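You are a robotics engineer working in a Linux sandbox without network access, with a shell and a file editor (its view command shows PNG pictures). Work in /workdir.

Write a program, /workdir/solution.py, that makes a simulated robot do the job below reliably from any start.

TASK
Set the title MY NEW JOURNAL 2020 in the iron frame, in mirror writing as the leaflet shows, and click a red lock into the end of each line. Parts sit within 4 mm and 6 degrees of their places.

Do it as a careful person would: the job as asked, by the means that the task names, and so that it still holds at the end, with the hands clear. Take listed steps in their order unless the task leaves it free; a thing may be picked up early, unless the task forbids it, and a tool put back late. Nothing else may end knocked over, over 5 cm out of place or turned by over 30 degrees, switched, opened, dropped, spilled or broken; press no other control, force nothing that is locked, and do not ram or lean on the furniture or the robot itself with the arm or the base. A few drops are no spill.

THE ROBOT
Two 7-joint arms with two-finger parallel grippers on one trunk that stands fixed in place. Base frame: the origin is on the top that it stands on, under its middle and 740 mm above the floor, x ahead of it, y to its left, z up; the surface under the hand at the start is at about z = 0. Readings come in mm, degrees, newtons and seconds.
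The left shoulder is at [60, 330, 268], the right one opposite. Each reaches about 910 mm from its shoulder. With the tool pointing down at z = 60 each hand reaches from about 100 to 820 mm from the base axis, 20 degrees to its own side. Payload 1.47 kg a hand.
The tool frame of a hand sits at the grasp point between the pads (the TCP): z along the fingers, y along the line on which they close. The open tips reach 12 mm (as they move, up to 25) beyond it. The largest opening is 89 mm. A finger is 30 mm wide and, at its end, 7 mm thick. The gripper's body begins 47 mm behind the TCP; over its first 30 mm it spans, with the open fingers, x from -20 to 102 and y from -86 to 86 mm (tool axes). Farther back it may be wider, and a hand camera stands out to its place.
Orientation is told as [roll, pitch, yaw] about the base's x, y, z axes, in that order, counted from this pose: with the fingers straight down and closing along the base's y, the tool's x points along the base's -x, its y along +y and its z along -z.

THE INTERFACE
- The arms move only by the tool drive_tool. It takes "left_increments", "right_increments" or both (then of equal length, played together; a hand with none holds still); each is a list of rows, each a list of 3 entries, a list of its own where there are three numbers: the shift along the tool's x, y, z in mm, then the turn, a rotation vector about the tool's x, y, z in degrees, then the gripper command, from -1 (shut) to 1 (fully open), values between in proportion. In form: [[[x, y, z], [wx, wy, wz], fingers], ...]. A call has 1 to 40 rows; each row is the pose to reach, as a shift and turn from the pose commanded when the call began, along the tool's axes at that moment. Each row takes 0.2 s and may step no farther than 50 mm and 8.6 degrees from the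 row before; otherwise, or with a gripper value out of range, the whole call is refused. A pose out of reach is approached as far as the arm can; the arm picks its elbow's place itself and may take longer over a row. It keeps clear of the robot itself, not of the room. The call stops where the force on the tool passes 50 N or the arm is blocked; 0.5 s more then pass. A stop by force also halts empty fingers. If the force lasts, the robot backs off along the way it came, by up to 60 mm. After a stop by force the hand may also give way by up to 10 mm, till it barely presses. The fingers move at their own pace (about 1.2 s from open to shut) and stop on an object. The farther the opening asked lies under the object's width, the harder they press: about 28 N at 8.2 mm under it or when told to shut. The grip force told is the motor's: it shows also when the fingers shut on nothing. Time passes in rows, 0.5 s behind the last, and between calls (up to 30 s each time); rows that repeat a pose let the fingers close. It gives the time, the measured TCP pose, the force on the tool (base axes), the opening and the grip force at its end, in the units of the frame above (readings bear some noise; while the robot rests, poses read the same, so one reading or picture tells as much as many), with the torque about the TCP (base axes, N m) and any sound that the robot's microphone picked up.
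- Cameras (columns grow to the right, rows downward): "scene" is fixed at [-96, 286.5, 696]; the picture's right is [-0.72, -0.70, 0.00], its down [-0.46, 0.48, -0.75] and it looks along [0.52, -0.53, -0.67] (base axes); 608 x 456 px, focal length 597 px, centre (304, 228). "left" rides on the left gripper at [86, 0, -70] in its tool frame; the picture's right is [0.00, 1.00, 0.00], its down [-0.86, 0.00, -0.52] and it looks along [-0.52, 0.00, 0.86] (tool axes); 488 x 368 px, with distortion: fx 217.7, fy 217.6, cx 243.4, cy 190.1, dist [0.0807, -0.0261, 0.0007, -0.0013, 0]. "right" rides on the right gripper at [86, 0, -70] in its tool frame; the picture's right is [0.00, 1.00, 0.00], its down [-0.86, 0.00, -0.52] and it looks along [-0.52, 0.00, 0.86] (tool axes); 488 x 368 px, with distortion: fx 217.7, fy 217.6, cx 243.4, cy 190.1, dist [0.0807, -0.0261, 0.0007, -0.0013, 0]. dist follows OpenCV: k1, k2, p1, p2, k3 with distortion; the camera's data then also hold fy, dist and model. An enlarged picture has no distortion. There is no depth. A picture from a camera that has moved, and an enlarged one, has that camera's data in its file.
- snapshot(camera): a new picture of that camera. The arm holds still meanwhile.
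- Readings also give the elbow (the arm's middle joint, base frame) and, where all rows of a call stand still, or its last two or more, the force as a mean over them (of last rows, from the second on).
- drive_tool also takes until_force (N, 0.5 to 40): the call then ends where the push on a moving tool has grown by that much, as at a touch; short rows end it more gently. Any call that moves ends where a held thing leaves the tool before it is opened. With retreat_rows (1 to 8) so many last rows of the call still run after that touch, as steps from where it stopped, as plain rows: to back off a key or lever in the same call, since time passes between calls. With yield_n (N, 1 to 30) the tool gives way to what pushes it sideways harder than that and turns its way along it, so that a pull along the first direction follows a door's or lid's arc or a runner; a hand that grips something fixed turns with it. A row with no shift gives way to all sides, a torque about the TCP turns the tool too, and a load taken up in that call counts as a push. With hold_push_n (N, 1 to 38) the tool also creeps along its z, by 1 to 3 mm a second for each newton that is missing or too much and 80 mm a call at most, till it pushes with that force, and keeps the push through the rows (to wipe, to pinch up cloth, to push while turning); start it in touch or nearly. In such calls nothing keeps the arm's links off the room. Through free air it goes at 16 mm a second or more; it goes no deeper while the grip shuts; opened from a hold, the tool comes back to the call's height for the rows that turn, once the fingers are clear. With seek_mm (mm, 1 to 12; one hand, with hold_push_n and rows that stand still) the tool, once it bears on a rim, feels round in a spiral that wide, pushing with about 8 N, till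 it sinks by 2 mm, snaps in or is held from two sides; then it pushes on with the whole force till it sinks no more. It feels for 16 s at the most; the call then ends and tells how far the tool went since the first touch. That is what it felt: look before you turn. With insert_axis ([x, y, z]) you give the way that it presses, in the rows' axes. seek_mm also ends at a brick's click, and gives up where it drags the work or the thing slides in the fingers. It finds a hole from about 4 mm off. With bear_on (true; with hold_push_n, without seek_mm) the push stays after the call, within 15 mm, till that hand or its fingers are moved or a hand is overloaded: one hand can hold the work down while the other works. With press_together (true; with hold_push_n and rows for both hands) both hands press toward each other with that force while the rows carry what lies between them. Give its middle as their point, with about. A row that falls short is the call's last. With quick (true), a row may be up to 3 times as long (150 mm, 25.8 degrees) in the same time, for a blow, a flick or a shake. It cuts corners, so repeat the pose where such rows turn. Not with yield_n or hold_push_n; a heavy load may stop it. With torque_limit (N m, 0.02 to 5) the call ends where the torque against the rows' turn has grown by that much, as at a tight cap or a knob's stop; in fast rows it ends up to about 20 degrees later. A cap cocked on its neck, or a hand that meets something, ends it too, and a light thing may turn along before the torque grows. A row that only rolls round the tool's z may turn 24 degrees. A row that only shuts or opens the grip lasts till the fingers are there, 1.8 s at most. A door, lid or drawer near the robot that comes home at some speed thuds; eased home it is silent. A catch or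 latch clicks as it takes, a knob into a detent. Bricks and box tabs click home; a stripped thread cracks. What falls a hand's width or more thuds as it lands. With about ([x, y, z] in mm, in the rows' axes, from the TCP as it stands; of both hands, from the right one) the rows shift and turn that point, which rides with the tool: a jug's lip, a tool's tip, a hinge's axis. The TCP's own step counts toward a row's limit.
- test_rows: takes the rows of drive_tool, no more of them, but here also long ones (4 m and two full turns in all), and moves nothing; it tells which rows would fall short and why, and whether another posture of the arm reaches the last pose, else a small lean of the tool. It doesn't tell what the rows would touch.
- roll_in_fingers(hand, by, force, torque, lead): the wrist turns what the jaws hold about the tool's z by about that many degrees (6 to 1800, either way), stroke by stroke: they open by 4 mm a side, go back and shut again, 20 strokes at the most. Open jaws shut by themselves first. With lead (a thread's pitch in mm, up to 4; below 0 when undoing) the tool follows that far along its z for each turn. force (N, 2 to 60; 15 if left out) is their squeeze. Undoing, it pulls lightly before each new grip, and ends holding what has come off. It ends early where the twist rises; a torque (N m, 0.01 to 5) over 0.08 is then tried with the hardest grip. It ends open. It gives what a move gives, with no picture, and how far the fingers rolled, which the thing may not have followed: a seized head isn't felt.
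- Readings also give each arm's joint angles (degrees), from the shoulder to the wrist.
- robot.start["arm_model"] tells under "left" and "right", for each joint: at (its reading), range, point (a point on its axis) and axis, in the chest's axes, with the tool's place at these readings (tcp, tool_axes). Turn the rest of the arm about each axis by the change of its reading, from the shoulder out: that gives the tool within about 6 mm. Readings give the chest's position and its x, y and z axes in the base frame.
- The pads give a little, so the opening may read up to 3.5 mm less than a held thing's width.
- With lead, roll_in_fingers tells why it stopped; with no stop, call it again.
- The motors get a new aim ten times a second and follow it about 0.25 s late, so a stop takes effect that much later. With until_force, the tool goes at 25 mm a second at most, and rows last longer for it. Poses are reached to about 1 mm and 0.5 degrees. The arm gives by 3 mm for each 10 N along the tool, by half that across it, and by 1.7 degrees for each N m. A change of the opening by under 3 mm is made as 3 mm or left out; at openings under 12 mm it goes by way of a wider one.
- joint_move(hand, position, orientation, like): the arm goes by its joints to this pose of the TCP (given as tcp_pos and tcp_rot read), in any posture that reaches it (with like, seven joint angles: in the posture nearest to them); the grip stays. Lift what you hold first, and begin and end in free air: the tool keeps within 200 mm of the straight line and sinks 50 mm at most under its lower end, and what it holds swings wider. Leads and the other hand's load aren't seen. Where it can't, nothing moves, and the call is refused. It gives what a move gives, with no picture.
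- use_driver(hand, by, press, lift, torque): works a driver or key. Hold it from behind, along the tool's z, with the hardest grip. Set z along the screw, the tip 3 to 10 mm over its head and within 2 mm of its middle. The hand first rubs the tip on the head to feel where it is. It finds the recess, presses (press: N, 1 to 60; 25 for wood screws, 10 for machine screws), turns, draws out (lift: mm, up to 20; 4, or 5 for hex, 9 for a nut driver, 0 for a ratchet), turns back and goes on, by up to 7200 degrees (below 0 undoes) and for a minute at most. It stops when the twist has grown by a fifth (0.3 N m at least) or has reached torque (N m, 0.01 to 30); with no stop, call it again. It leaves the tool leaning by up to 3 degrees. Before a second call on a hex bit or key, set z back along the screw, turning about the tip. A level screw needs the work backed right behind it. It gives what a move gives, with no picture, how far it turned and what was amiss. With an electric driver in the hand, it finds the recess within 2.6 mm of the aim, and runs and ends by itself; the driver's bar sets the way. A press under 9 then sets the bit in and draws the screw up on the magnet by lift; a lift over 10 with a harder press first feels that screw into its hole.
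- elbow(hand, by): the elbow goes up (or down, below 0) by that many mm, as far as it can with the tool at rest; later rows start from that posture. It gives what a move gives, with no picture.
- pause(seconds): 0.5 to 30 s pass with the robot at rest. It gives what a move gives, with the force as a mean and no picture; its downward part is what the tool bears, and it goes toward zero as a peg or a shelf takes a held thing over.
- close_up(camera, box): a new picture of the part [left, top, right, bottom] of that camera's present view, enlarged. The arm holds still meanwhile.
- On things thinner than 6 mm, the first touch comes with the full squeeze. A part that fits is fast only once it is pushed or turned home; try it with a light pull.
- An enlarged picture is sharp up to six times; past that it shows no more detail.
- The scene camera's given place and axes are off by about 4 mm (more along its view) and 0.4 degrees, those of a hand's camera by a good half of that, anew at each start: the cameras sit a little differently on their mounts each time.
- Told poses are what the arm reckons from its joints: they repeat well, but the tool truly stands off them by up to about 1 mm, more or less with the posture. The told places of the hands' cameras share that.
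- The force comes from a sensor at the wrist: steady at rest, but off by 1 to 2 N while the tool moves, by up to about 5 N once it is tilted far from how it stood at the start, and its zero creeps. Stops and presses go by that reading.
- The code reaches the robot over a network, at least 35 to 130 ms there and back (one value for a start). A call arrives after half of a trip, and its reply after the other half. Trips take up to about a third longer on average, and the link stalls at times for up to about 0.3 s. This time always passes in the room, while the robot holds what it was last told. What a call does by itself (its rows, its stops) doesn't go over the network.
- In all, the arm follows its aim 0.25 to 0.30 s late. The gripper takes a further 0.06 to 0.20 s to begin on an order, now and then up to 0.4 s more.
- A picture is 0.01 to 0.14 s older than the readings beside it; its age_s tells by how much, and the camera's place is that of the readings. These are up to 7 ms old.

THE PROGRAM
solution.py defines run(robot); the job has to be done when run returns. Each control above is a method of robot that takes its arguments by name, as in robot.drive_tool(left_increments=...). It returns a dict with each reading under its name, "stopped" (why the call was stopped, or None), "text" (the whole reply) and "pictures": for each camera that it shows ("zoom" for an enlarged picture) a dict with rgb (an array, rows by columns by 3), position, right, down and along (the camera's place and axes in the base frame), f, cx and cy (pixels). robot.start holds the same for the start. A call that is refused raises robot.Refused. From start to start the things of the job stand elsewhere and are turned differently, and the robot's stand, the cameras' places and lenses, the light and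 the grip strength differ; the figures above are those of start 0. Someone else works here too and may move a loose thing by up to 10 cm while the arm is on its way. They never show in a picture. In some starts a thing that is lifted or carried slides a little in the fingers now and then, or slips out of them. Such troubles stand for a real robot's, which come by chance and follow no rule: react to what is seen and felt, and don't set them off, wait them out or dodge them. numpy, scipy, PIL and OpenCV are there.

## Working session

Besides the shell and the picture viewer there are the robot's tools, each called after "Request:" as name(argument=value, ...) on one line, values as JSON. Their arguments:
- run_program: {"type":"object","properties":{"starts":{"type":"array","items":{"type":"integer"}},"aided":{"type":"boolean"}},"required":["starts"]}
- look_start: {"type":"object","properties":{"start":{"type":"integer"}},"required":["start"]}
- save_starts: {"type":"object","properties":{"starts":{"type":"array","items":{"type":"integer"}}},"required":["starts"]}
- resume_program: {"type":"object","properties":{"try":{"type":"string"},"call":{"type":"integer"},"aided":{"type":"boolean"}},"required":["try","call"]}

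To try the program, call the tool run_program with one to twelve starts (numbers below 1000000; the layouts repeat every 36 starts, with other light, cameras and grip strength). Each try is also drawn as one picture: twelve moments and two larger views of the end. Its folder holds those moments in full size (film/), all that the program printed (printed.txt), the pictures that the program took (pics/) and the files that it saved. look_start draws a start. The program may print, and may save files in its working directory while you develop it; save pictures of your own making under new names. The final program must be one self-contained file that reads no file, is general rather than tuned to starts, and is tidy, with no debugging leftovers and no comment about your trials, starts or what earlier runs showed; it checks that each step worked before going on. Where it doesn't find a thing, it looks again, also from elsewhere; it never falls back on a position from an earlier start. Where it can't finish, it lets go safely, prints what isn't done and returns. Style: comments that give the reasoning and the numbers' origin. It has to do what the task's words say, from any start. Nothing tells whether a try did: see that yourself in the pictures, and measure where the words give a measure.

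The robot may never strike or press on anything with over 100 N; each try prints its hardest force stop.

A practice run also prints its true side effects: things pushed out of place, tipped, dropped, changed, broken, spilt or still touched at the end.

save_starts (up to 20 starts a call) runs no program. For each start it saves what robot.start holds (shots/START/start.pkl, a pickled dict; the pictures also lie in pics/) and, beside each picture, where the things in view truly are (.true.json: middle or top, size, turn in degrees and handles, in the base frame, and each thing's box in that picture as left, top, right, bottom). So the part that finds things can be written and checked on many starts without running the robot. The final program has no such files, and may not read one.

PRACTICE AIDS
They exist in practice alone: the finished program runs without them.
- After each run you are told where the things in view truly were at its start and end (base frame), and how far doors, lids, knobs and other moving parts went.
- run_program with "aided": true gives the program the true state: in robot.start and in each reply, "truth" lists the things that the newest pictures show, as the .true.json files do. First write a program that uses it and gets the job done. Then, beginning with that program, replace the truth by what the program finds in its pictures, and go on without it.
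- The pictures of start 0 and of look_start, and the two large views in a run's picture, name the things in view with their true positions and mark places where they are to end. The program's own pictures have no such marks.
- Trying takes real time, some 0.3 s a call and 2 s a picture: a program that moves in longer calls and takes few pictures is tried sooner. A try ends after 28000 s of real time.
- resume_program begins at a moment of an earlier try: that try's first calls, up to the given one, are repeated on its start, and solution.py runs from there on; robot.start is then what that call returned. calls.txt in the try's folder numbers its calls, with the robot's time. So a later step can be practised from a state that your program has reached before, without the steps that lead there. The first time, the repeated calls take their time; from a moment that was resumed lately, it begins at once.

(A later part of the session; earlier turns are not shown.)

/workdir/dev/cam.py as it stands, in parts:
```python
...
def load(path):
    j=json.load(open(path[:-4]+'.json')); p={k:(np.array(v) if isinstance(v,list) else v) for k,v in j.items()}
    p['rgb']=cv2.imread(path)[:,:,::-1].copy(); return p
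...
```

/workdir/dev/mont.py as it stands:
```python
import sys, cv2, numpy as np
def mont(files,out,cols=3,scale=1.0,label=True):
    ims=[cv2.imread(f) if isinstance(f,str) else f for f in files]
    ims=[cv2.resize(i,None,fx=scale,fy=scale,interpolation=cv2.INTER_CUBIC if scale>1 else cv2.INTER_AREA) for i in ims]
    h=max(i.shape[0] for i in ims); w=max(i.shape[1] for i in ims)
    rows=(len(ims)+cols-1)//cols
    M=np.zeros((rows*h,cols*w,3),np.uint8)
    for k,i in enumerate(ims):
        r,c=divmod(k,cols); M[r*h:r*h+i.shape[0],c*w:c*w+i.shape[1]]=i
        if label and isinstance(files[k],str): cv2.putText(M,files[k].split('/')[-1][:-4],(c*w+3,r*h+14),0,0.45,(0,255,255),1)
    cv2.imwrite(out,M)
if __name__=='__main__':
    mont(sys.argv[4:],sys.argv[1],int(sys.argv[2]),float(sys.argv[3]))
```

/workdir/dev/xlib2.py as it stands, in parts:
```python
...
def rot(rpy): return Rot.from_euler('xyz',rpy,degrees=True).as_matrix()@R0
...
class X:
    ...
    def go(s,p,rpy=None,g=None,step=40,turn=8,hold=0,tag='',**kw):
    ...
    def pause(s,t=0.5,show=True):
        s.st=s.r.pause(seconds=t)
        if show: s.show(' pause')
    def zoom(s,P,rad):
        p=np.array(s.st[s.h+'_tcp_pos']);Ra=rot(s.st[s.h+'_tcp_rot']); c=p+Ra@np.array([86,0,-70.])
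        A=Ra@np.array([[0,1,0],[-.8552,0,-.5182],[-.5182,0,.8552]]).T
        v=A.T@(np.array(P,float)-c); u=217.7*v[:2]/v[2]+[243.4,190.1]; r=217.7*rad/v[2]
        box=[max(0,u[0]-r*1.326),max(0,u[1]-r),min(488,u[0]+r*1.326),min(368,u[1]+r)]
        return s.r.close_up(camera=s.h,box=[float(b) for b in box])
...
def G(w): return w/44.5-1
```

View /workdir/v/a.png

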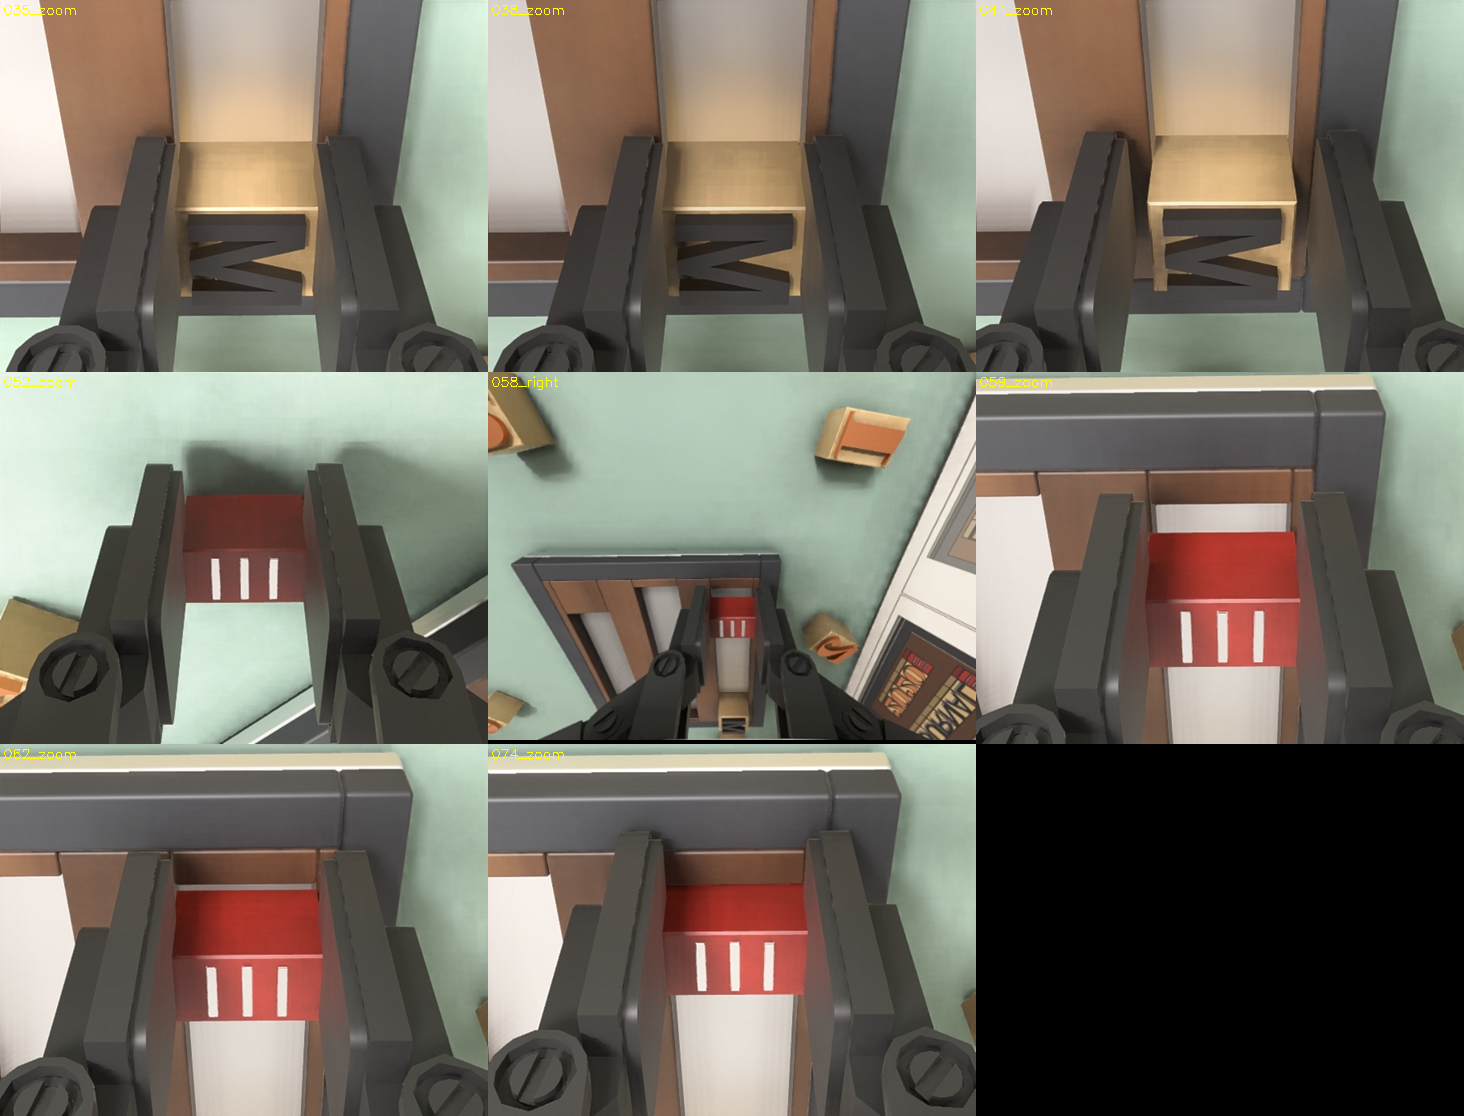

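```bash
cd /workdir; tail -4 runs/012_start4/calls.txt; cat dev/xlib2.py > solution.py; cat >> solution.py <<'EOF'
def extra(x):
    known=('time_s','left_','right_','chest','right joints')
    e=[l for l in x.st['text'].split('\n') if not l.startswith(known)]
    if e: print('   EXTRA',[l[:90] for l in e], [k for k in x.st if not k.startswith(known)])
def show(s,tag=''):
    st=s.st;h=s.h
    print(tag[:30],st[h+'_tcp_pos'],'F',st[h+'_force'],'w',st[h+'_gripper_width'],'STOP' if st['stopped'] else '')
X.show=show
def run(robot):
    robot.start=robot.pause(seconds=0.5)
    x=X(robot,'right',g=-1); x.p=np.array([422,-294.8,40.6]); x.R=rot([0,0,-90])
    x.go([422,-294.8,43]); x.go(x.p,g=G(34)); extra(x); x.go([422,-294.8,70]); x.pause(show=False); x.zoom([422,-302,20],30)
    x.go([422,-302,70],g=-1)
    x.go([422,-302,56]); x.go([422,-302,48],step=0.4,until_force=2,tag='locktop'); extra(x); x.pause()
    for k in range(14):
        x.go(x.p+[0,0,-1],tag='press'); extra(x)
        if x.st['right_force'][2]>35: break
    x.pause(); x.go([422,-302,70]); x.go([422,-302,56]); x.go([422,-302,48],step=0.4,until_force=2,tag='locktop'); x.pause()
    x.go([422,-302,70]); x.zoom([422,-302,20],30)
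    x.go([422,-360,60]); x.go([422,-360,38]); x.go([422,-360,28],step=0.4,until_force=2,tag='floor'); x.pause()
    x.go([422,-360,60]); x.go([398.5,-360,60]); x.go([398.5,-360,46]); x.go([398.5,-360,38],step=0.4,until_force=2,tag='wood'); x.pause()
    x.go([398.5,-360,70]); x.go([422,-433,70]); x.go([422,-433,61]); x.go([422,-433,52],step=0.4,until_force=2,tag='M'); x.pause()
    x.go([422,-433,70]); x.go([260,-370,70]); x.go([260,-370,30]); x.go([260,-370,20],step=0.4,until_force=2,tag='table'); x.pause()
    x.go([260,-370,70])
EOF
```

```text
59 67.9 s drive_tool
60 68.7 s drive_tool
61 69.8 s pause
62 69.8 s close_up
```

Request:
resume_program(try="012_start4", call=61)

```text
start 4: the program ran to its end; ended at 132 s after 51 calls; force stops 0; side effects: none; picture: runs/013_start4/film.png
truly, at the start (base frame, mm): iron type frame middle [375.0, -370.0, 9.0], turned -90.0 degrees; letter m block middle [250.0, -290.0, 12.0], turned 2.0 degrees; letter y block middle [541.0, -693.0, 12.0], turned 106.0 degrees; star block middle [146.0, -470.0, 12.0], turned -14.0 degrees; letter n block middle [318.0, -131.0, 12.0], turned -150.0 degrees; letter e block middle [424.0, -85.0, 12.0], turned -45.0 degrees; letter w block middle [403.0, -587.0, 12.0], turned 116.0 degrees; letter j block middle [418.0, -524.0, 12.0], turned -99.0 degrees; letter o block middle [104.0, -208.0, 12.0], turned 153.0 degrees; letter u block middle [473.0, -607.0, 12.0], turned -31.0 degrees; letter r block middle [439.0, -143.0, 12.0], turned -74.0 degrees; letter n block middle [260.0, -134.0, 12.0], turned 145.0 degrees; letter a block middle [493.0, -515.0, 12.0], turned -176.0 degrees; letter l block middle [284.0, -603.0, 12.0], turned -77.0 degrees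; figure two block middle [494.0, -345.0, 12.0], turned 56.0 degrees; figure nought block middle [199.0, -438.0, 12.0], turned -53.0 degrees
truly, at the end (base frame, mm): iron type frame middle [375.0, -370.0, 9.0], turned -90.0 degrees; letter m block middle [422.0, -433.0, 20.0], turned -90.0 degrees; letter y block middle [541.0, -693.0, 12.0], turned 106.0 degrees; star block middle [146.0, -470.0, 12.0], turned -14.0 degrees; letter n block middle [318.0, -131.0, 12.0], turned -150.0 degrees; letter e block middle [424.0, -85.0, 12.0], turned -45.0 degrees; letter w block middle [403.0, -587.0, 12.0], turned 116.0 degrees; letter j block middle [418.0, -524.0, 12.0], turned -99.0 degrees; letter o block middle [104.0, -208.0, 12.0], turned 153.0 degrees; letter u block middle [473.0, -607.0, 12.0], turned -31.0 degrees; letter r block middle [439.0, -143.0, 12.0], turned -74.0 degrees; letter n block middle [260.0, -134.0, 12.0], turned 145.0 degrees; letter a block middle [493.0, -515.0, 12.0], turned -176.0 degrees; letter l block middle [284.0, -603.0, 12.0], turned -77.0 degrees; figure two block middle [494.0, -345.0, 12.0], turned 56.0 degrees; figure nought block middle [199.0, -438.0, 12.0], turned -53.0 degrees
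2.1] F [-8.0, -1.0, 18.2] w 0.0 
press go [ 422.  -302.    44.3 [422.7, -301.8, 52.0] F [-8.9, -0.6, 20.8] w 0.0 
press go [ 422.  -302.    43.3 [422.7, -301.8, 52.0] F [-10.3, -1.0, 23.5] w 0.0 
press go [ 422.  -302.    42.3 [422.8, -301.8, 51.9] F [-11.2, -0.9, 25.7] w 0.0 
press go [ 422.  -302.    41.3 [422.8, -301.8, 51.9] F [-11.2, -1.0, 25.8] w 0.0 
press go [ 422.  -302.    40.3 [422.8, -301.8, 51.8] F [-11.3, 0.5, 27.3] w 0.0 
press go [ 422.  -302.    39.3 [422.5, -301.8, 51.1] F [-12.1, 0.7, 29.0] w 0.0 
   EXTRA ['heard: snap'] ['stopped', 'text', 'heard', 'pictures']
press go [ 422.  -302.    38.3 [422.6, -301.8, 51.1] F [-13.3, 0.2, 32.4] w 0.0 
 pause [422.7, -301.8, 51.1] F [-13.2, 0.3, 32.2] w 0.0 
 go [ 422. -302.   70.] [421.6, -301.9, 69.8] F [0.3, -0.2, 0.0] w 0.0 
 go [ 422. -302.   56.] [422.2, -302.0, 55.4] F [0.1, -0.2, 0.1] w 0.0 
locktop go [ 422. -302.   48.] [421.8, -301.8, 51.3] F [-0.1, -0.1, 0.9] w 0.0 STOP
 pause [421.8, -301.8, 51.3] F [-0.1, -0.1, 0.5] w 0.0 
 go [ 422. -302.   70.] [421.9, -302.5, 70.3] F [-0.1, -0.1, 0.1] w 0.0 
 go [ 422. -360.   60.] [421.4, -360.1, 60.1] F [-0.2, 0.0, 0.2] w 0.0 
 go [ 422. -360.   38.] [421.6, -359.8, 37.4] F [0.1, -0.3, 0.4] w 0.0 
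floor go [ 422. -360.   28.] [421.8, -359.8, 32.3] F [-0.1, 0.0, 0.5] w 0.0 STOP
 pause [421.9, -359.8, 32.3] F [-0.1, 0.0, 0.4] w 0.0 
 go [ 422. -360.   60.] [421.4, -360.4, 59.8] F [-0.3, 0.3, 0.0] w 0.0 
 go [ 398.5 -360.    60. ] [398.9, -359.4, 59.6] F [-0.2, 0.0, 0.0] w 0.0 
 go [ 398.5 -360.    46. ] [398.6, -360.3, 46.0] F [-0.1, -0.1, 0.2] w 0.0 
wood go [ 398.5 -360.    38. ] [398.7, -360.2, 41.3] F [-0.5, 0.0, 0.8] w 0.0 STOP
 pause [398.7, -360.2, 41.3] F [-0.2, -0.2, 0.3] w 0.0 
 go [ 398.5 -360.    70. ] [398.2, -360.3, 69.6] F [-0.1, 0.1, 0.5] w 0.0 
 go [ 422. -433.   70.] [422.2, -433.4, 69.8] F [-0.1, 0.0, 0.2] w 0.0 
 go [ 422. -433.   61.] [421.9, -432.6, 61.1] F [-0.2, 0.0, 0.3] w 0.0 
M go [ 422. -433.   52.] [422.2, -432.6, 55.5] F [-0.4, 0.2, 0.9] w 0.0 STOP
 pause [422.3, -432.7, 55.5] F [-0.2, 0.0, 0.6] w 0.0 
 go [ 422. -433.   70.] [421.6, -433.4, 69.8] F [-0.2, 0.0, -0.2] w 0.0 
 go [ 260. -370.   70.] [259.7, -369.8, 69.9] F [0.2, -0.3, 0.1] w 0.0 
 go [ 260. -370.   30.] [259.5, -369.3, 30.5] F [-0.2, 0.0, 0.2] w 0.0 
table go [ 260. -370.   20.] [260.0, -370.3, 24.3] F [-0.2, 0.1, 1.7] w 0.0 STOP
 pause [260.0, -370.3, 24.3] F [0.3, 0.0, 1.6] w 0.0 
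 go [ 260. -370.   70.] [259.7, -369.8, 69.6] F [0.1, -0.2, 0.1] w 0.0
```

```bash
cd /workdir; head -24 runs/013_start4/printed.txt
```

```text
 go [ 422.  -294.8   43. ] [422.0, -294.5, 43.0] F [0.0, 0.3, 0.8] w 25.9 
 go [ 422.  -294.8   43. ] [422.0, -294.5, 42.9] F [0.0, 0.1, 0.2] w 34.0 
 go [ 422.  -294.8   70. ] [421.8, -295.2, 70.2] F [0.0, -0.2, 0.0] w 34.0 
 go [ 422. -302.   70.] [422.0, -302.2, 69.9] F [0.1, 0.0, 0.2] w 0.0 
 go [ 422. -302.   56.] [421.4, -302.2, 56.1] F [0.0, 0.2, 0.3] w 0.0 
locktop go [ 422. -302.   48.] [422.3, -301.8, 52.3] F [-0.1, 0.2, 0.8] w 0.0 STOP
   EXTRA ['stopped in row 13 (right hand): the force on the tool changed by as much as was asked; the'] ['stopped', 'text', 'stopped in row 13 (right hand)', 'pictures']
 pause [422.4, -301.8, 52.3] F [-0.1, 0.1, 0.5] w 0.0 
press go [ 422.  -302.    51.3 [422.5, -301.8, 52.3] F [-0.8, 0.2, 2.8] w 0.0 
press go [ 422.  -302.    50.3 [422.5, -301.8, 52.2] F [-2.1, -0.4, 5.5] w 0.0 
press go [ 422.  -302.    49.3 [422.5, -301.8, 52.2] F [-3.4, -0.2, 8.1] w 0.0 
press go [ 422.  -302.    48.3 [422.6, -301.8, 52.2] F [-4.6, -0.2, 10.6] w 0.0 
press go [ 422.  -302.    47.3 [422.6, -301.8, 52.1] F [-5.6, -0.6, 13.0] w 0.0 
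press go [ 422.  -302.    46.3 [422.6, -301.8, 52.1] F [-6.7, -0.7, 15.5] w 0.0 
press go [ 422.  -302.    45.3 [422.7, -301.8, 52.1] F [-8.0, -1.0, 18.2] w 0.0 
press go [ 422.  -302.    44.3 [422.7, -301.8, 52.0] F [-8.9, -0.6, 20.8] w 0.0 
press go [ 422.  -302.    43.3 [422.7, -301.8, 52.0] F [-10.3, -1.0, 23.5] w 0.0 
press go [ 422.  -302.    42.3 [422.8, -301.8, 51.9] F [-11.2, -0.9, 25.7] w 0.0 
press go [ 422.  -302.    41.3 [422.8, -301.8, 51.9] F [-11.2, -1.0, 25.8] w 0.0 
press go [ 422.  -302.    40.3 [422.8, -301.8, 51.8] F [-11.3, 0.5, 27.3] w 0.0 
press go [ 422.  -302.    39.3 [422.5, -301.8, 51.1] F [-12.1, 0.7, 29.0] w 0.0 
   EXTRA ['heard: snap'] ['stopped', 'text', 'heard', 'pictures']
press go [ 422.  -302.    38.3 [422.6, -301.8, 51.1] F [-13.3, 0.2, 32.4] w 0.0 
 pause [422.7, -301.8, 51.1] F [-13.2, 0.3, 32.2] w 0.0 
```

```bash
cd /workdir; mkdir -p src; cat > src/10_vision_core.py <<'EOF'
# ---------------------------------------------------------------- geometry

def pose(x=0.0, y=0.0, z=0.0, yaw=0.0, pitch=0.0, roll=0.0):
    """4x4 matrix of a place (mm) and a turn (degrees)."""
    (cy, cp, cr), (sy, sp, sr) = (f(np.radians([yaw, pitch, roll])) for f in (np.cos, np.sin))
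    return np.array([[cy * cp, cy * sp * sr - sy * cr, cy * sp * cr + sy * sr, x],
                     [sy * cp, sy * sp * sr + cy * cr, sy * sp * cr - cy * sr, y],
                     [-sp, cp * sr, cp * cr, z],
                     [0.0, 0.0, 0.0, 1.0]])


def moved(T, points):
    return np.asarray(points, float) @ T[:3, :3].T + T[:3, 3]


def yaw_of(T):
    return float(np.degrees(np.arctan2(T[1, 0], T[0, 0])))


def wrap(angle, period=360.0):
    return (angle + period / 2) % period - period / 2


def corners(low, high):
    return np.array(list(itertools.product(*zip(low, high))), float)


# "Hand" poses have z up along the wrist and x away from the camera, so that their roll, pitch
# and yaw are the numbers the robot tells. FLIP takes them to the tool's own axes and back.
FLIP = np.diag([-1.0, 1.0, -1.0, 1.0])


def hand_pose(reading, side="right"):
    return pose(*reading[side + "_tcp_pos"], *reading[side + "_tcp_rot"][::-1])


# ---------------------------------------------------------------- pictures

class View:
    """A picture with its camera. `hand` is the pose of the hand that carries the camera and
    `mount` the camera's error on it, both as 4x4 matrices."""

    def __init__(self, picture, hand=None, mount=None):
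        self.rgb = picture["rgb"]
        self.size = np.array(self.rgb.shape[1::-1])
        self.focal = np.array([picture["f"], picture.get("fy", picture["f"])], float)
        self.centre = np.array([picture["cx"], picture["cy"]], float) - 0.5   # pixel middles
        self.dist = picture.get("dist")
        self.hand = hand
        self.told = np.eye(4)
        self.told[:3] = np.array([picture[k] for k in ("right", "down", "along", "position")]).T
        self.remount(mount)
        self.blurred = {}

    def remount(self, mount):
        self.camera = self.told
        if mount is not None:
            self.camera = self.hand @ mount @ np.linalg.inv(self.hand) @ self.told
        self.eye = self.camera[:3, 3]

    def pixels(self, points):
        v = (np.asarray(points, float) - self.eye) @ self.camera[:3, :3]
        xy = v[..., :2] / np.maximum(v[..., 2:], 1e-3)
        if self.dist is not None:
            k1, k2, p1, p2 = self.dist[:4]
            x, y = xy[..., 0], xy[..., 1]
            r = np.minimum(x * x + y * y, 2.5)       # the polynomial folds back farther out
            s = 1 + k1 * r + k2 * r * r
            xy = np.stack([x * s + 2 * p1 * x * y + p2 * (r + 2 * x * x),
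                           y * s + 2 * p2 * x * y + p1 * (r + 2 * y * y)], -1)
        return xy * self.focal + self.centre

    def inside(self, uv, border=3):
        return np.all((uv >= border) & (uv <= self.size - 1 - border), axis=-1)

    def scale(self, point):
        """Pixels a millimetre at that point."""
        return self.focal[0] / max((np.asarray(point) - self.eye) @ self.camera[:3, 2], 1.0)

    def tones(self, blur):
        """Log brightness and two log colour ratios: steps in them don't depend on the light."""
        blur = round(max(blur, 0.5), 1)
        if blur not in self.blurred:
            r, g, b = cv2.split(np.log(cv2.GaussianBlur(self.rgb.astype(np.float32), (0, 0), blur) + 12))
            self.blurred[blur] = cv2.merge([(r + g + b) / 3, 1.5 * (r - g), g - b])
        return self.blurred[blur]

    def cover(self, solids, grow=2):
        """Mask of the pixels that these convex solids (arrays of corners) hide."""
        mask = np.zeros(self.rgb.shape[:2], np.uint8)
        for solid in solids:
            uv = np.clip(self.pixels(solid), -5000, 5000).round().astype(np.int32)
            cv2.fillConvexPoly(mask, cv2.convexHull(uv), 1)
        return cv2.dilate(mask, np.ones((2 * grow + 1,) * 2, np.uint8))


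def lookup(image, uv):
    """Bilinear values of the image at an array (rows x columns x 2) of pixel places."""
    uv = np.clip(uv, -1e4, 1e4).astype(np.float32)
    return cv2.remap(image, uv[..., 0], uv[..., 1], cv2.INTER_LINEAR, borderMode=cv2.BORDER_REPLICATE)


def along(segments, spacing):
    """Points spread over segments (n x 2 x 3) and the direction of the segment at each."""
    points, tangents = [], []
    for a, b in np.asarray(segments, float):
        length = np.linalg.norm(b - a)
        n = max(1, round(length / spacing))
        points.append(a + np.outer((np.arange(n) + 0.5) / n, b - a))
        tangents.append(np.tile((b - a) / length, (n, 1)))
    return np.concatenate(points), np.concatenate(tangents)


def fit_edges(shots, to_pixels, guess, spread, reaches):
    """Pull a wire model onto the edges in some pictures (Gauss-Newton with Cauchy weights).

    shots: (view, model points, their tangents, pixels a mm); to_pixels(params, view, points)
    projects the model; spread: how far each parameter is expected to be off the guess; reaches:
    how far (mm) to search for an edge in each round. Gives the parameters and the share of
    model points that end on an edge."""
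    guess, spread = np.array(guess, float), np.array(spread, float)
    params, support = guess.copy(), 0.0
    for reach in reaches:
        slopes, gaps, weights, widths = [], [], [], []
        for view, points, tangents, scale in shots:
            if not len(points):
                continue
            uv = to_pixels(params, view, points)
            t = to_pixels(params, view, points + 0.1 * tangents) - uv
            normal = t[:, ::-1] * [1, -1] / (np.linalg.norm(t, axis=1, keepdims=True) + 1e-9)
            half = max(reach * scale, 2.0)
            steps = np.linspace(-half, half, 25)
            image = view.tones(min(half / 6, 2.5))
            line = uv[:, None] + steps[:, None] * normal[:, None]
            across = max(1.0, half / 12) * normal[:, None]
            strength = np.linalg.norm(lookup(image, line + across) - lookup(image, line - across), axis=2)
            # The nearer of two like edges wins; a parabola gives its place between the steps.
            best = np.clip(np.argmax(np.sqrt(strength) * np.exp(-0.5 * (steps / half) ** 2)
                                     * (strength >= maximum_filter1d(strength, 3, axis=1)), axis=1), 1, 23)
            a, b, c = (strength[np.arange(len(uv)), best + k] for k in (-1, 0, 1))
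            offset = np.clip(0.5 * (a - c) / np.minimum(a - 2 * b + c, -1e-6), -1, 1)
            found = (b >= a) & (b >= c) & view.inside(uv)
            nudged = [to_pixels(params + d, view, points) - uv for d in 0.02 * np.eye(len(params))]
            slopes.append(np.einsum("knd,nd->nk", nudged, normal) / 0.02 / scale)
            gaps.append((steps[best] + offset * half / 12) / scale)
            weights.append(found * np.clip((b - 0.02) / 0.12, 0, 1))    # 0.02: grain; 0.14: clear
            widths.append(np.full(len(uv), half / scale / 3))
        if not slopes:
            break
        slope, gap, weight, width = (np.concatenate(v) for v in (slopes, gaps, weights, widths))
        step = np.zeros(len(params))
        for _ in range(4):
            miss = (gap - slope @ step) / width
            w = weight / (1 + miss ** 2) / (2 * width) ** 2
            step = np.linalg.solve(slope.T @ (slope * w[:, None]) + np.diag(spread ** -2.0),
                                   slope.T @ (w * gap) + (guess - params) / spread ** 2)
        params += step
        support = float(np.mean(np.sqrt(weight) * (np.abs(miss) < 1.5)))
    return params, support
EOF
cat > src/00_head.py <<'EOF'
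import itertools

import cv2
import numpy as np
from scipy.ndimage import distance_transform_edt, grey_closing, maximum_filter1d
from scipy.spatial.transform import Rotation

EOF
cat > dev/common.py <<'EOF'
import glob, json, sys, os, pickle, time
import numpy as np, cv2
sys.path.insert(0,'/workdir/dev')
from mont import mont
def source(upto='99'):
    return ''.join(open(f).read()+'\n\n' for f in sorted(glob.glob('/workdir/src/*.py')) if os.path.basename(f)[:2]<=upto)
def loadpic(path):
    j=json.load(open(path[:-4]+'.json')); p=dict(j); p['rgb']=cv2.imread(path)[:,:,::-1].copy(); return p
_a=np.array([-.5182,0,.8552]); _d=np.array([-.8552,0,-.5182])
CAMT=np.eye(4); CAMT[:3]=np.array([[0,1,0],_d,_a,[86,0,-70]]).T
def hand_from_pic(p):
    C=np.eye(4); C[:3]=np.array([p[k] for k in('right','down','along','position')]).T
    return C@np.linalg.inv(CAMT)@np.diag([-1.,1,-1,1])
def draw(view,pts,img=None,col=(0,255,0),k=2):
    if img is None: img=cv2.resize(view.rgb[:,:,::-1],None,fx=k,fy=k,interpolation=cv2.INTER_CUBIC)
    for u in (view.pixels(pts)+0.5)*k-0.5:
        if np.all(np.abs(u)<5000): cv2.circle(img,(int(round(u[0]*8)),int(round(u[1]*8))),8,col,-1,cv2.LINE_AA,3)
    return img
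EOF
cat runs/006_start4/pics/005_zoom.json; echo; cat runs/011_start4/pics/023_right.json; fc-list 2>/dev/null | grep -i -E "liberation|abril" | head -3; python3 - <<'EOF'
import sys; sys.path.insert(0,'/workdir/dev')
from common import *
for f in ['runs/011_start4/pics/023_right.png','runs/011_start4/pics/024_zoom.png']:
    print(np.round(hand_from_pic(loadpic('/workdir/'+f)),3))
d=pickle.load(open('/workdir/shots/0/start.pkl','rb'))
print({k:v for k,v in d['pictures']['right'].items() if k!='rgb'})
EOF
```

```text
{"position": [374.0, -414.9, 220.5], "right": [-1.0, 0.0001, -0.0018], "down": [-0.0009, 0.8558, 0.5174], "along": [0.0016, 0.5174, -0.8558], "f": 375.3, "cx": 242.8, "cy": 305.5, "age_s": 0.101}
{"position": [420.4, -341.4, 126.9], "right": [1.0, 0.0005, 0.0016], "down": [-0.0004, -0.8584, 0.5129], "along": [0.0016, -0.5129, -0.8584], "f": 217.7, "cx": 243.4, "cy": 190.1, "fy": 217.6, "dist": [0.0807, -0.0261, 0.0007, -0.0013, 0], "model": "radial", "age_s": 0.086}[[ 0.00000e+00  1.00000e+00 -2.00000e-03  4.20552e+02]
 [-1.00000e+00  0.00000e+00 -6.00000e-03 -4.26966e+02]
 [-6.00000e-03  2.00000e-03  1.00000e+00  5.63680e+01]
 [ 0.00000e+00  0.00000e+00  0.00000e+00  1.00000e+00]]
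[[ 0.00000e+00  1.00000e+00 -2.00000e-03  4.20552e+02]
 [-1.00000e+00  0.00000e+00 -6.00000e-03 -4.26966e+02]
 [-6.00000e-03  2.00000e-03  1.00000e+00  5.63680e+01]
 [ 0.00000e+00  0.00000e+00  0.00000e+00  1.00000e+00]]
{'position': array([ 312. , -356.5,  391.5]), 'right': array([-8.e-04,  1.e+00, -5.e-04]), 'down': array([0.8554, 0.001 , 0.5179]), 'along': array([ 0.5179, -0.    , -0.8554]), 'f': 217.7, 'cx': 243.4, 'cy': 190.1, 'fy': 217.6, 'dist': array([ 0.0807, -0.0261,  0.0007, -0.0013,  0.    ]), 'model': 'radial', 'age_s': 0.045}
```

```bash
cd /workdir; python3 - <<'EOF'
import sys; sys.path.insert(0,'/workdir/dev')
from common import *
exec(source('10'))
from scipy.spatial.transform import Rotation as Rot
np.set_printoptions(suppress=True,precision=2,linewidth=150)
ims=[]
for s in range(18):
    d=pickle.load(open(f'/workdir/shots/{s}/start.pkl','rb'))
    out=[]
    for h in('right','left'):
        H=hand_pose(d,h); v=View(d['pictures'][h]); M=np.linalg.inv(H@FLIP)@v.told
        out+= [M[:3,3],Rot.from_matrix(M[:3,:3]@CAMT[:3,:3].T).as_rotvec(degrees=True)]
    print(s,*out,d['right_tcp_pos'],d['left_tcp_pos'])
    ims.append(d['pictures']['right']['rgb'][190:,100:390,::-1].copy())
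mont(ims,'v/a.png',5,1)
EOF
```

```text
0 [ 86.2   0.4 -70. ] [ 0.03  0.02 -0.05] [ 85.5  -0.1 -70.1] [-0.01 -0.   -0.07] [398.2, -356.9, 321.5] [462.5, 20.0, 241.4]
1 [ 86.5   -0.12 -70.2 ] [-0.03  0.08  0.  ] [ 85.18  -0.02 -70.05] [0.01 0.14 0.07] [460.8, -445.9, 264.3] [462.3, 19.7, 347.4]
2 [ 86.5   0.  -70.1] [-0.07  0.02  0.  ] [ 86.     0.05 -69.7 ] [-0.08  0.01 -0.06] [366.5, -282.6, 306.1] [515.3, 44.4, 346.6]
3 [ 84.96   0.65 -70.  ] [-0.02  0.04  0.04] [ 85.88  -0.15 -70.25] [-0.02  0.08  0.09] [369.2, -453.1, 320.0] [388.2, -54.8, 316.4]
4 [ 86.62   0.58 -70.55] [-0.12  0.16  0.04] [ 85.12  -0.18 -70.25] [-0.05  0.14  0.04] [152.7, -608.6, 258.0] [387.1, -55.9, 313.5]
5 [ 86.28   0.55 -70.25] [-0.05  0.19 -0.07] [ 85.38   0.1  -70.25] [-0.11  0.18 -0.11] [68.7, -731.0, 343.1] [462.5, -2.0, 330.3]
6 [ 85.45   1.15 -70.2 ] [-0.02  0.09  0.04] [ 85.7   -0.45 -70.2 ] [-0.03  0.09  0.13] [378.0, -377.3, 310.4] [462.0, 21.0, 348.0]
7 [ 85.6  -0.8 -70.3] [ 0.02  0.09 -0.01] [ 85.6    0.58 -70.1 ] [ 0.04  0.06 -0.01] [399.3, -388.8, 333.4] [388.2, 48.6, 323.9]
8 [ 84.7  -0.1 -70.2] [-0.05  0.07  0.02] [ 85.92  -0.03 -70.25] [-0.    0.04  0.06] [453.1, -450.1, 285.3] [389.9, 35.6, 311.7]
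9 [ 84.8  -0.5 -70.2] [-0.07  0.2   0.04] [ 86.3    0.47 -70.  ] [0.01 0.19 0.04] [465.7, -397.6, 294.6] [496.9, 7.5, 322.8]
10 [ 84.6   0.2 -70.1] [ 0.02  0.1  -0.1 ] [ 86.   -0.1 -70.1] [-0.01  0.07 -0.06] [407.0, -494.1, 273.9] [490.5, -26.1, 261.1]
11 [ 85.1   -0.85 -70.4 ] [-0.13  0.13  0.  ] [ 86.    0.5 -69.9] [-0.07  0.09  0.02] [301.5, -394.5, 347.7] [389.2, -43.6, 334.6]
12 [ 85.78  -1.12 -70.15] [-0.03  0.08 -0.05] [ 85.5   0.6 -69.8] [-0.01  0.09 -0.03] [66.7, -623.3, 295.2] [462.3, -14.0, 346.7]
13 [ 84.6   -0.65 -70.3 ] [0.09 0.06 0.  ] [ 86.2   0.3 -70.1] [ 0.14  0.06 -0.01] [434.5, -363.0, 238.6] [389.4, 43.0, 314.4]
14 [ 86.6   0.4 -69.9] [-0.    0.1   0.05] [ 85.1  -0.1 -70.2] [-0.    0.13  0.04] [485.4, -361.4, 266.3] [524.2, 18.8, 273.4]
15 [ 86.4  -0.5 -70.2] [-0.06  0.09 -0.01] [ 85.4    0.05 -70.3 ] [-0.08  0.14  0.01] [436.5, -462.5, 315.8] [453.8, -89.9, 280.9]
16 [ 86.3    0.57 -70.2 ] [-0.01  0.06 -0.13] [ 85.3   -0.45 -70.  ] [-0.03  0.03 -0.07] [352.1, -533.5, 302.8] [388.2, -50.4, 312.6]
17 [ 86.35  -0.98 -70.  ] [-0.01  0.14  0.  ] [ 85.1    0.67 -70.1 ] [-0.05  0.13  0.07] [65.3, -623.4, 342.4] [462.2, -25.8, 286.4]
```

View /workdir/v/a.png

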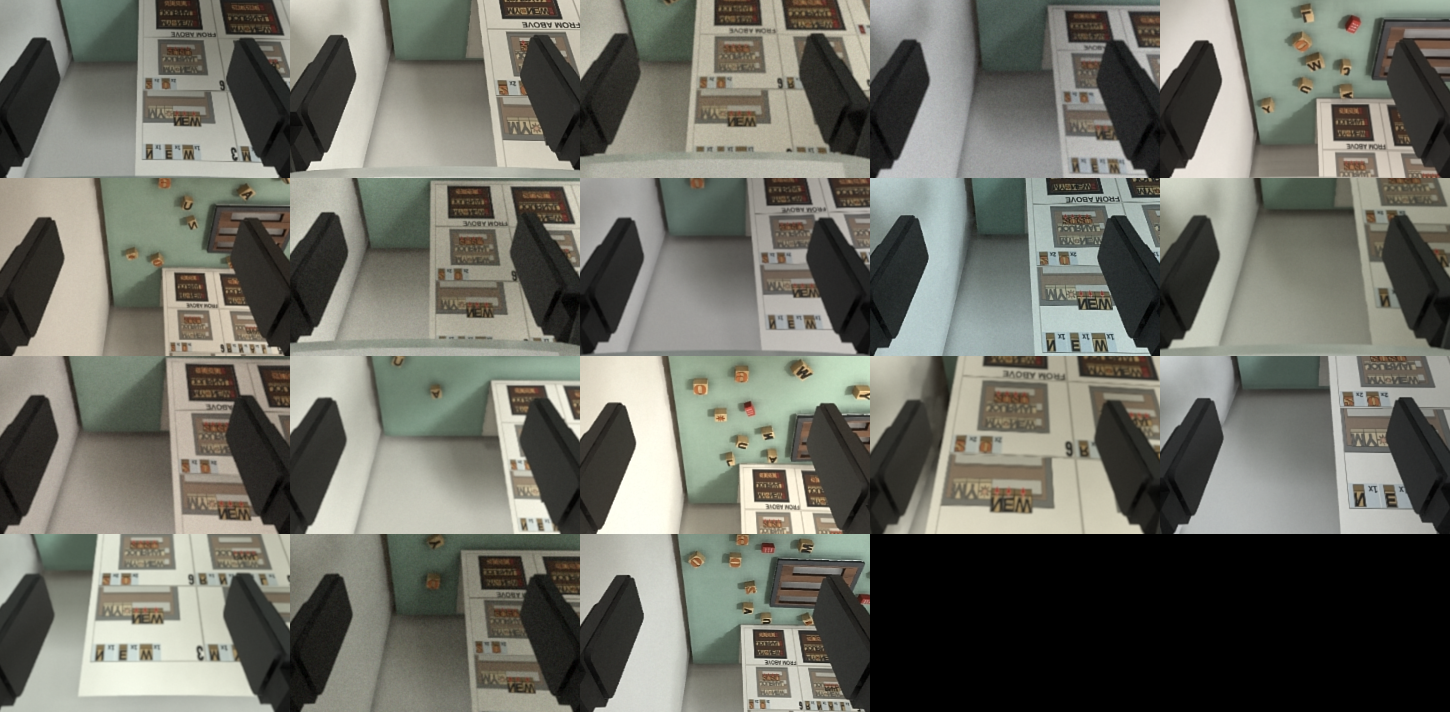

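```bash
cd /workdir; python3 - <<'EOF'
import sys; sys.path.insert(0,'/workdir/dev')
from common import *
exec(source('10'))
from scipy.spatial.transform import Rotation as Rot
np.set_printoptions(suppress=True,precision=2,linewidth=150)
for f in sorted(glob.glob('runs/011_start4/pics/0*_zoom.png')+glob.glob('runs/012_start4/pics/0*_zoom.png')+glob.glob('runs/013_start4/pics/0*_zoom.png')):
    H=hand_from_pic(loadpic(f)); print(f[5:],H[:3,3],Rot.from_matrix(H[:3,:3]).as_euler('xyz',degrees=True))
EOF
cut -c1-110 runs/011_start4/printed.txt | head -14
```

```text
011_start4/pics/007_zoom.png [ 244.84 -289.29   75.04] [0.1  0.17 1.93]
011_start4/pics/011_zoom.png [ 244.58 -289.24   35.19] [0.15 0.13 1.92]
011_start4/pics/014_zoom.png [ 244.58 -289.22   35.19] [0.16 0.14 1.92]
011_start4/pics/019_zoom.png [ 244.21 -289.08  110.11] [0.1  0.12 1.86]
011_start4/pics/024_zoom.png [ 420.55 -426.97   56.37] [  0.09   0.35 -89.97]
011_start4/pics/028_zoom.png [ 421.19 -427.12   42.72] [  0.11   0.32 -89.97]
012_start4/pics/035_zoom.png [ 420.88 -427.74   42.82] [  0.1    0.38 -89.96]
012_start4/pics/038_zoom.png [ 420.91 -427.5    42.79] [  0.09   0.   -90.13]
012_start4/pics/044_zoom.png [ 421.02 -426.     42.81] [  0.06  -0.08 -90.17]
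012_start4/pics/052_zoom.png [ 397.42 -211.13   33.64] [  -0.15   -0.03 -138.01]
012_start4/pics/059_zoom.png [ 420.91 -294.56   55.17] [ -0.04   0.28 -90.3 ]
012_start4/pics/062_zoom.png [ 421.12 -294.3    48.44] [ -0.03   0.17 -90.16]
012_start4/pics/074_zoom.png [ 420.98 -293.98   43.02] [  0.06   0.18 -90.12]
013_start4/pics/082_zoom.png [ 420.71 -294.59   69.94] [ -0.04   0.17 -90.16]
jm |t 3.1 [329.3, 400.3, 300.1] [0.1, 0.1, 179.9] F [-0.2, 0.0, 0.1] T [0.01, -0.02, -0.01] w 88.8 0.1 stop No
jm |t 9.3 [244.9, -289.8, 110.2] [0.0, 0.0, 1.9] F [0.2, 0.0, 0.0] T [0.01, 0.03, 0.0] w 88.8 0.0 stop None {}
 go [ 245.5 -290.2   75. ] |t 10.8 [245.6, -290.1, 74.9] [0.0, 0.1, 1.9] F [0.0, -0.1, 0.4] T [0.01, 0.0, 0.01
 go [ 245.5 -290.2   35. ] |t 14.7 [245.1, -289.9, 34.9] [0.1, 0.1, 1.9] F [0.0, -0.1, 0.3] T [0.01, 0.0, 0.0]
 go [ 245.5 -290.2   35. ] |t 17.3 [245.2, -290.0, 35.0] [0.1, 0.0, 1.9] F [0.0, 0.1, 0.3] T [-0.02, 0.01, 0.0
 pause |t 18.3 [245.2, -290.0, 35.0] [0.1, 0.0, 1.9] F [0.0, -0.2, 0.2] T [0.03, 0.01, 0.01] w 25.9 28.2 stop 
 go [ 245.5 -290.2  110. ] |t 19.4 [245.6, -290.5, 110.1] [0.0, 0.0, 1.8] F [0.4, 0.1, -0.1] T [-0.01, 0.06, -
 pause |t 20.5 [244.9, -289.7, 110.0] [0.0, 0.0, 1.9] F [0.2, 0.0, -0.3] T [0.0, 0.03, -0.01] w 25.9 28.1 stop
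jm |t 22.8 [422.0, -427.1, 109.5] [0.1, 0.2, -90.1] F [0.1, -0.1, -0.1] T [0.01, 0.02, 0.0] w 25.9 27.5 stop N
 go [ 422.  -427.2   56. ] |t 24.0 [421.6, -427.0, 56.0] [0.1, 0.2, -90.0] F [0.2, 0.2, 0.1] T [-0.04, 0.03, 0
 pause |t 25.1 [421.6, -427.1, 56.3] [0.1, 0.2, -90.0] F [0.2, 0.0, -0.1] T [-0.01, 0.03, 0.01] w 25.9 27.2 st
down go [ 422.  -427.2   42. ] |t 29.8 [421.9, -427.2, 42.8] [0.1, 0.2, -90.0] F [0.2, 0.2, 1.4] T [-0.04, 0.0
time_s: 29.8
left_tcp_pos: [329.7, 400.0, 300.2]
```

```bash
cd /workdir; python3 - <<'EOF'
import re
s=open('src/10_vision_core.py').read()
s=s.replace('''class View:
    """A picture with its camera. `hand` is the pose of the hand that carries the camera and
    `mount` the camera's error on it, both as 4x4 matrices."""

    def __init__(self, picture, hand=None, mount=None):''','''# The hand camera as the robot's description gives it: 86 mm out, 70 mm back, leaning in by 31 deg.
CAMERA_ON_HAND = FLIP @ np.array([[0, -0.8552, -0.5182, 86], [1, 0, 0, 0],
                                  [0, -0.5182, 0.8552, -70], [0, 0, 0, 1]])


class View:
    """A picture with its camera. For a hand camera, `hand` is where the hand was and `mount`
    (shift and turn in the hand's axes) is how far the camera sits off its told place."""

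    def __init__(self, picture, mount=None):''')
s=s.replace('''        self.hand = hand
        self.told = np.eye(4)
        self.told[:3] = np.array([picture[k] for k in ("right", "down", "along", "position")]).T
''','''        self.told = np.eye(4)
        self.told[:3] = np.array([picture[k] for k in ("right", "down", "along", "position")]).T
        self.hand = self.told @ np.linalg.inv(CAMERA_ON_HAND)
''')
s=s.replace('''        self.camera = self.told
        if mount is not None:
            self.camera = self.hand @ mount @ np.linalg.inv(self.hand) @ self.told
''','''        self.camera = self.told if mount is None else self.told @ pose(*mount)
''')
s=s.replace("(shift and turn in the hand's axes)","(shift and turn in the camera's axes)")
open('src/10_vision_core.py','w').write(s)
EOF
cat > dev/framefit.py <<'EOF'
import sys; sys.path.insert(0,'/workdir/dev')
from common import *
exec(source('10'))
np.set_printoptions(suppress=True,precision=2,linewidth=170)
names='ox oy ix iy hw pitch l0 l1 l2 floor'.split(); D0=np.array([96,76.5,84,64.5,13.5,47,76.2,78.6,58.2,8])
def rectseg(x0,x1,y0,y1,z): 
    c=[(x0,y0,z),(x1,y0,z),(x1,y1,z),(x0,y1,z)]; return [(c[i],c[(i+1)%4]) for i in range(4)]
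def segs(D):
    ox,oy,ix,iy,hw,pt,l0,l1,l2,fl=D
    S=rectseg(-ox,ox,-oy,oy,17)+rectseg(-ix,ix,-iy,iy,17)
    for y,l in((pt,l0),(0,l1),(-pt,l2)): S+=rectseg(-l,l,y-hw,y+hw,17)
    for y,l in((pt,l0),(0,l1),(-pt,l2)): S+=rectseg(-l,l,y-hw,y+hw,fl)
    return np.array(S)
S0=segs(D0); idx=[];fr=[]
for i,(a,b) in enumerate(S0):
    n=int(np.linalg.norm(b-a)/3); idx+=[i]*n; fr+=list(0.05+0.9*(np.arange(n)+.5)/n)
idx=np.array(idx);fr=np.array(fr)[:,None]
def pts(D): S=segs(D); return S[idx,0]*(1-fr)+S[idx,1]*fr
P0=pts(D0); T0=(S0[:,1]-S0[:,0])[idx]; T0/=np.linalg.norm(T0,axis=1,keepdims=True)
dP=np.array([pts(D0+d)-P0 for d in np.eye(len(D0))])
files=sorted(glob.glob('runs/006_start4/pics/0*_zoom.png'))
views=[View(loadpic(f)) for f in files]; F=pose(375,-370,0,-90); shots=[]
for v in views:
    eye=moved(np.linalg.inv(F),v.eye); inward=np.cross([0,0,1],T0); 
    d=eye-P0; facing=(d*inward).sum(1)/d[:,2]
    keep=np.where(idx>=20,facing*9>1.5,True)&v.inside(v.pixels(moved(F,P0)))
    v.keep=keep; shots.append((v,P0[keep],T0[keep],v.scale([375,-370,17])))
def to_px(p,v,P):
    v.remount(p[3:9]); return v.pixels(moved(pose(p[0],p[1],0,p[2]),P+np.tensordot(p[9:],dP[:,v.keep],1)))
p,s=fit_edges(shots,to_px,[375,-370,-90]+[0]*16,[5,5,3,3,3,3,.3,.3,.3]+[.01]*10,[4,3,2,1.5])
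print(p,s)
p,s=fit_edges(shots,to_px,p,[5,5,3,3,3,3,.3,.3,.3]+[1]*10,[1.2,1,.8,.6,.6])
print(p[:9],s,dict(zip(names,np.round(D0+p[9:],2))))
for v,f,sh in zip(views,files,shots):
    q,s=fit_edges([sh],to_px,p,[2,2,1]+[1e-3]*16,[1,.7,.6]); print(f[-12:],q[:3],round(s,2),len(sh[1]))
ims=[]
for k in (0,1,6,10):
    v=views[k]; v.remount(p[3:9]); ims.append(draw(v,moved(pose(p[0],p[1],0,p[2]),pts(D0+p[9:])[v.keep])))
mont(ims,'v/a.png',2,1)
EOF
time python3 dev/framefit.py
```

```text
[ 373.77 -369.09  -90.1     0.88    0.48   -1.72    0.46   -0.41    0.22   -0.     -0.01    0.     -0.01   -0.      0.03    0.      0.     -0.      0.01] 0.9676455855369568
[ 373.77 -369.06  -90.1     0.99   -0.26   -0.03    0.47   -0.44    0.16] 0.8907318115234375 {'ox': np.float64(95.2), 'oy': np.float64(75.73), 'ix': np.float64(83.35), 'iy': np.float64(63.86), 'hw': np.float64(13.4), 'pitch': np.float64(46.78), 'l0': np.float64(75.42), 'l1': np.float64(77.83), 'l2': np.float64(57.61), 'floor': np.float64(8.64)}
005_zoom.png [ 373.8  -369.01  -90.15] 0.91 753
006_zoom.png [ 373.64 -368.86  -90.04] 0.78 210
007_zoom.png [ 373.64 -368.87  -90.14] 0.91 265
008_zoom.png [ 373.93 -369.06  -90.18] 0.82 219
009_zoom.png [ 373.87 -368.88  -90.12] 0.91 285
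013_zoom.png [ 373.75 -368.83  -90.13] 0.96 755
014_zoom.png [ 373.65 -369.13  -90.14] 0.94 266
015_zoom.png [ 373.69 -369.14  -90.17] 0.87 204
016_zoom.png [ 373.79 -369.08  -90.02] 0.85 286
017_zoom.png [ 373.79 -368.79  -90.08] 0.81 222
021_zoom.png [ 373.81 -369.19  -90.09] 0.98 842
022_zoom.png [ 373.81 -369.18  -90.08] 0.96 295
023_zoom.png [ 373.81 -369.09  -90.1 ] 0.97 292
024_zoom.png [ 373.81 -369.15  -90.1 ] 0.85 286
025_zoom.png [ 373.74 -369.2   -90.11] 0.75 284
028_zoom.png [ 373.71 -369.2   -90.06] 0.94 803
029_zoom.png [ 373.86 -369.01  -90.13] 0.96 271
030_zoom.png [ 373.75 -369.01  -90.13] 0.99 299
031_zoom.png [ 373.64 -369.02  -90.02] 0.85 259
032_zoom.png [ 373.69 -369.03  -90.11] 0.9 277
036_zoom.png [ 373.77 -369.02  -90.12] 0.96 807
037_zoom.png [ 373.7  -368.96  -90.08] 0.98 304
038_zoom.png [ 373.77 -369.    -90.11] 0.99 268
039_zoom.png [ 373.83 -368.92  -90.11] 0.83 278
040_zoom.png [ 373.74 -369.04  -90.21] 0.81 258
real	0m3.465s
user	0m3.705s
sys	0m0.764s
```

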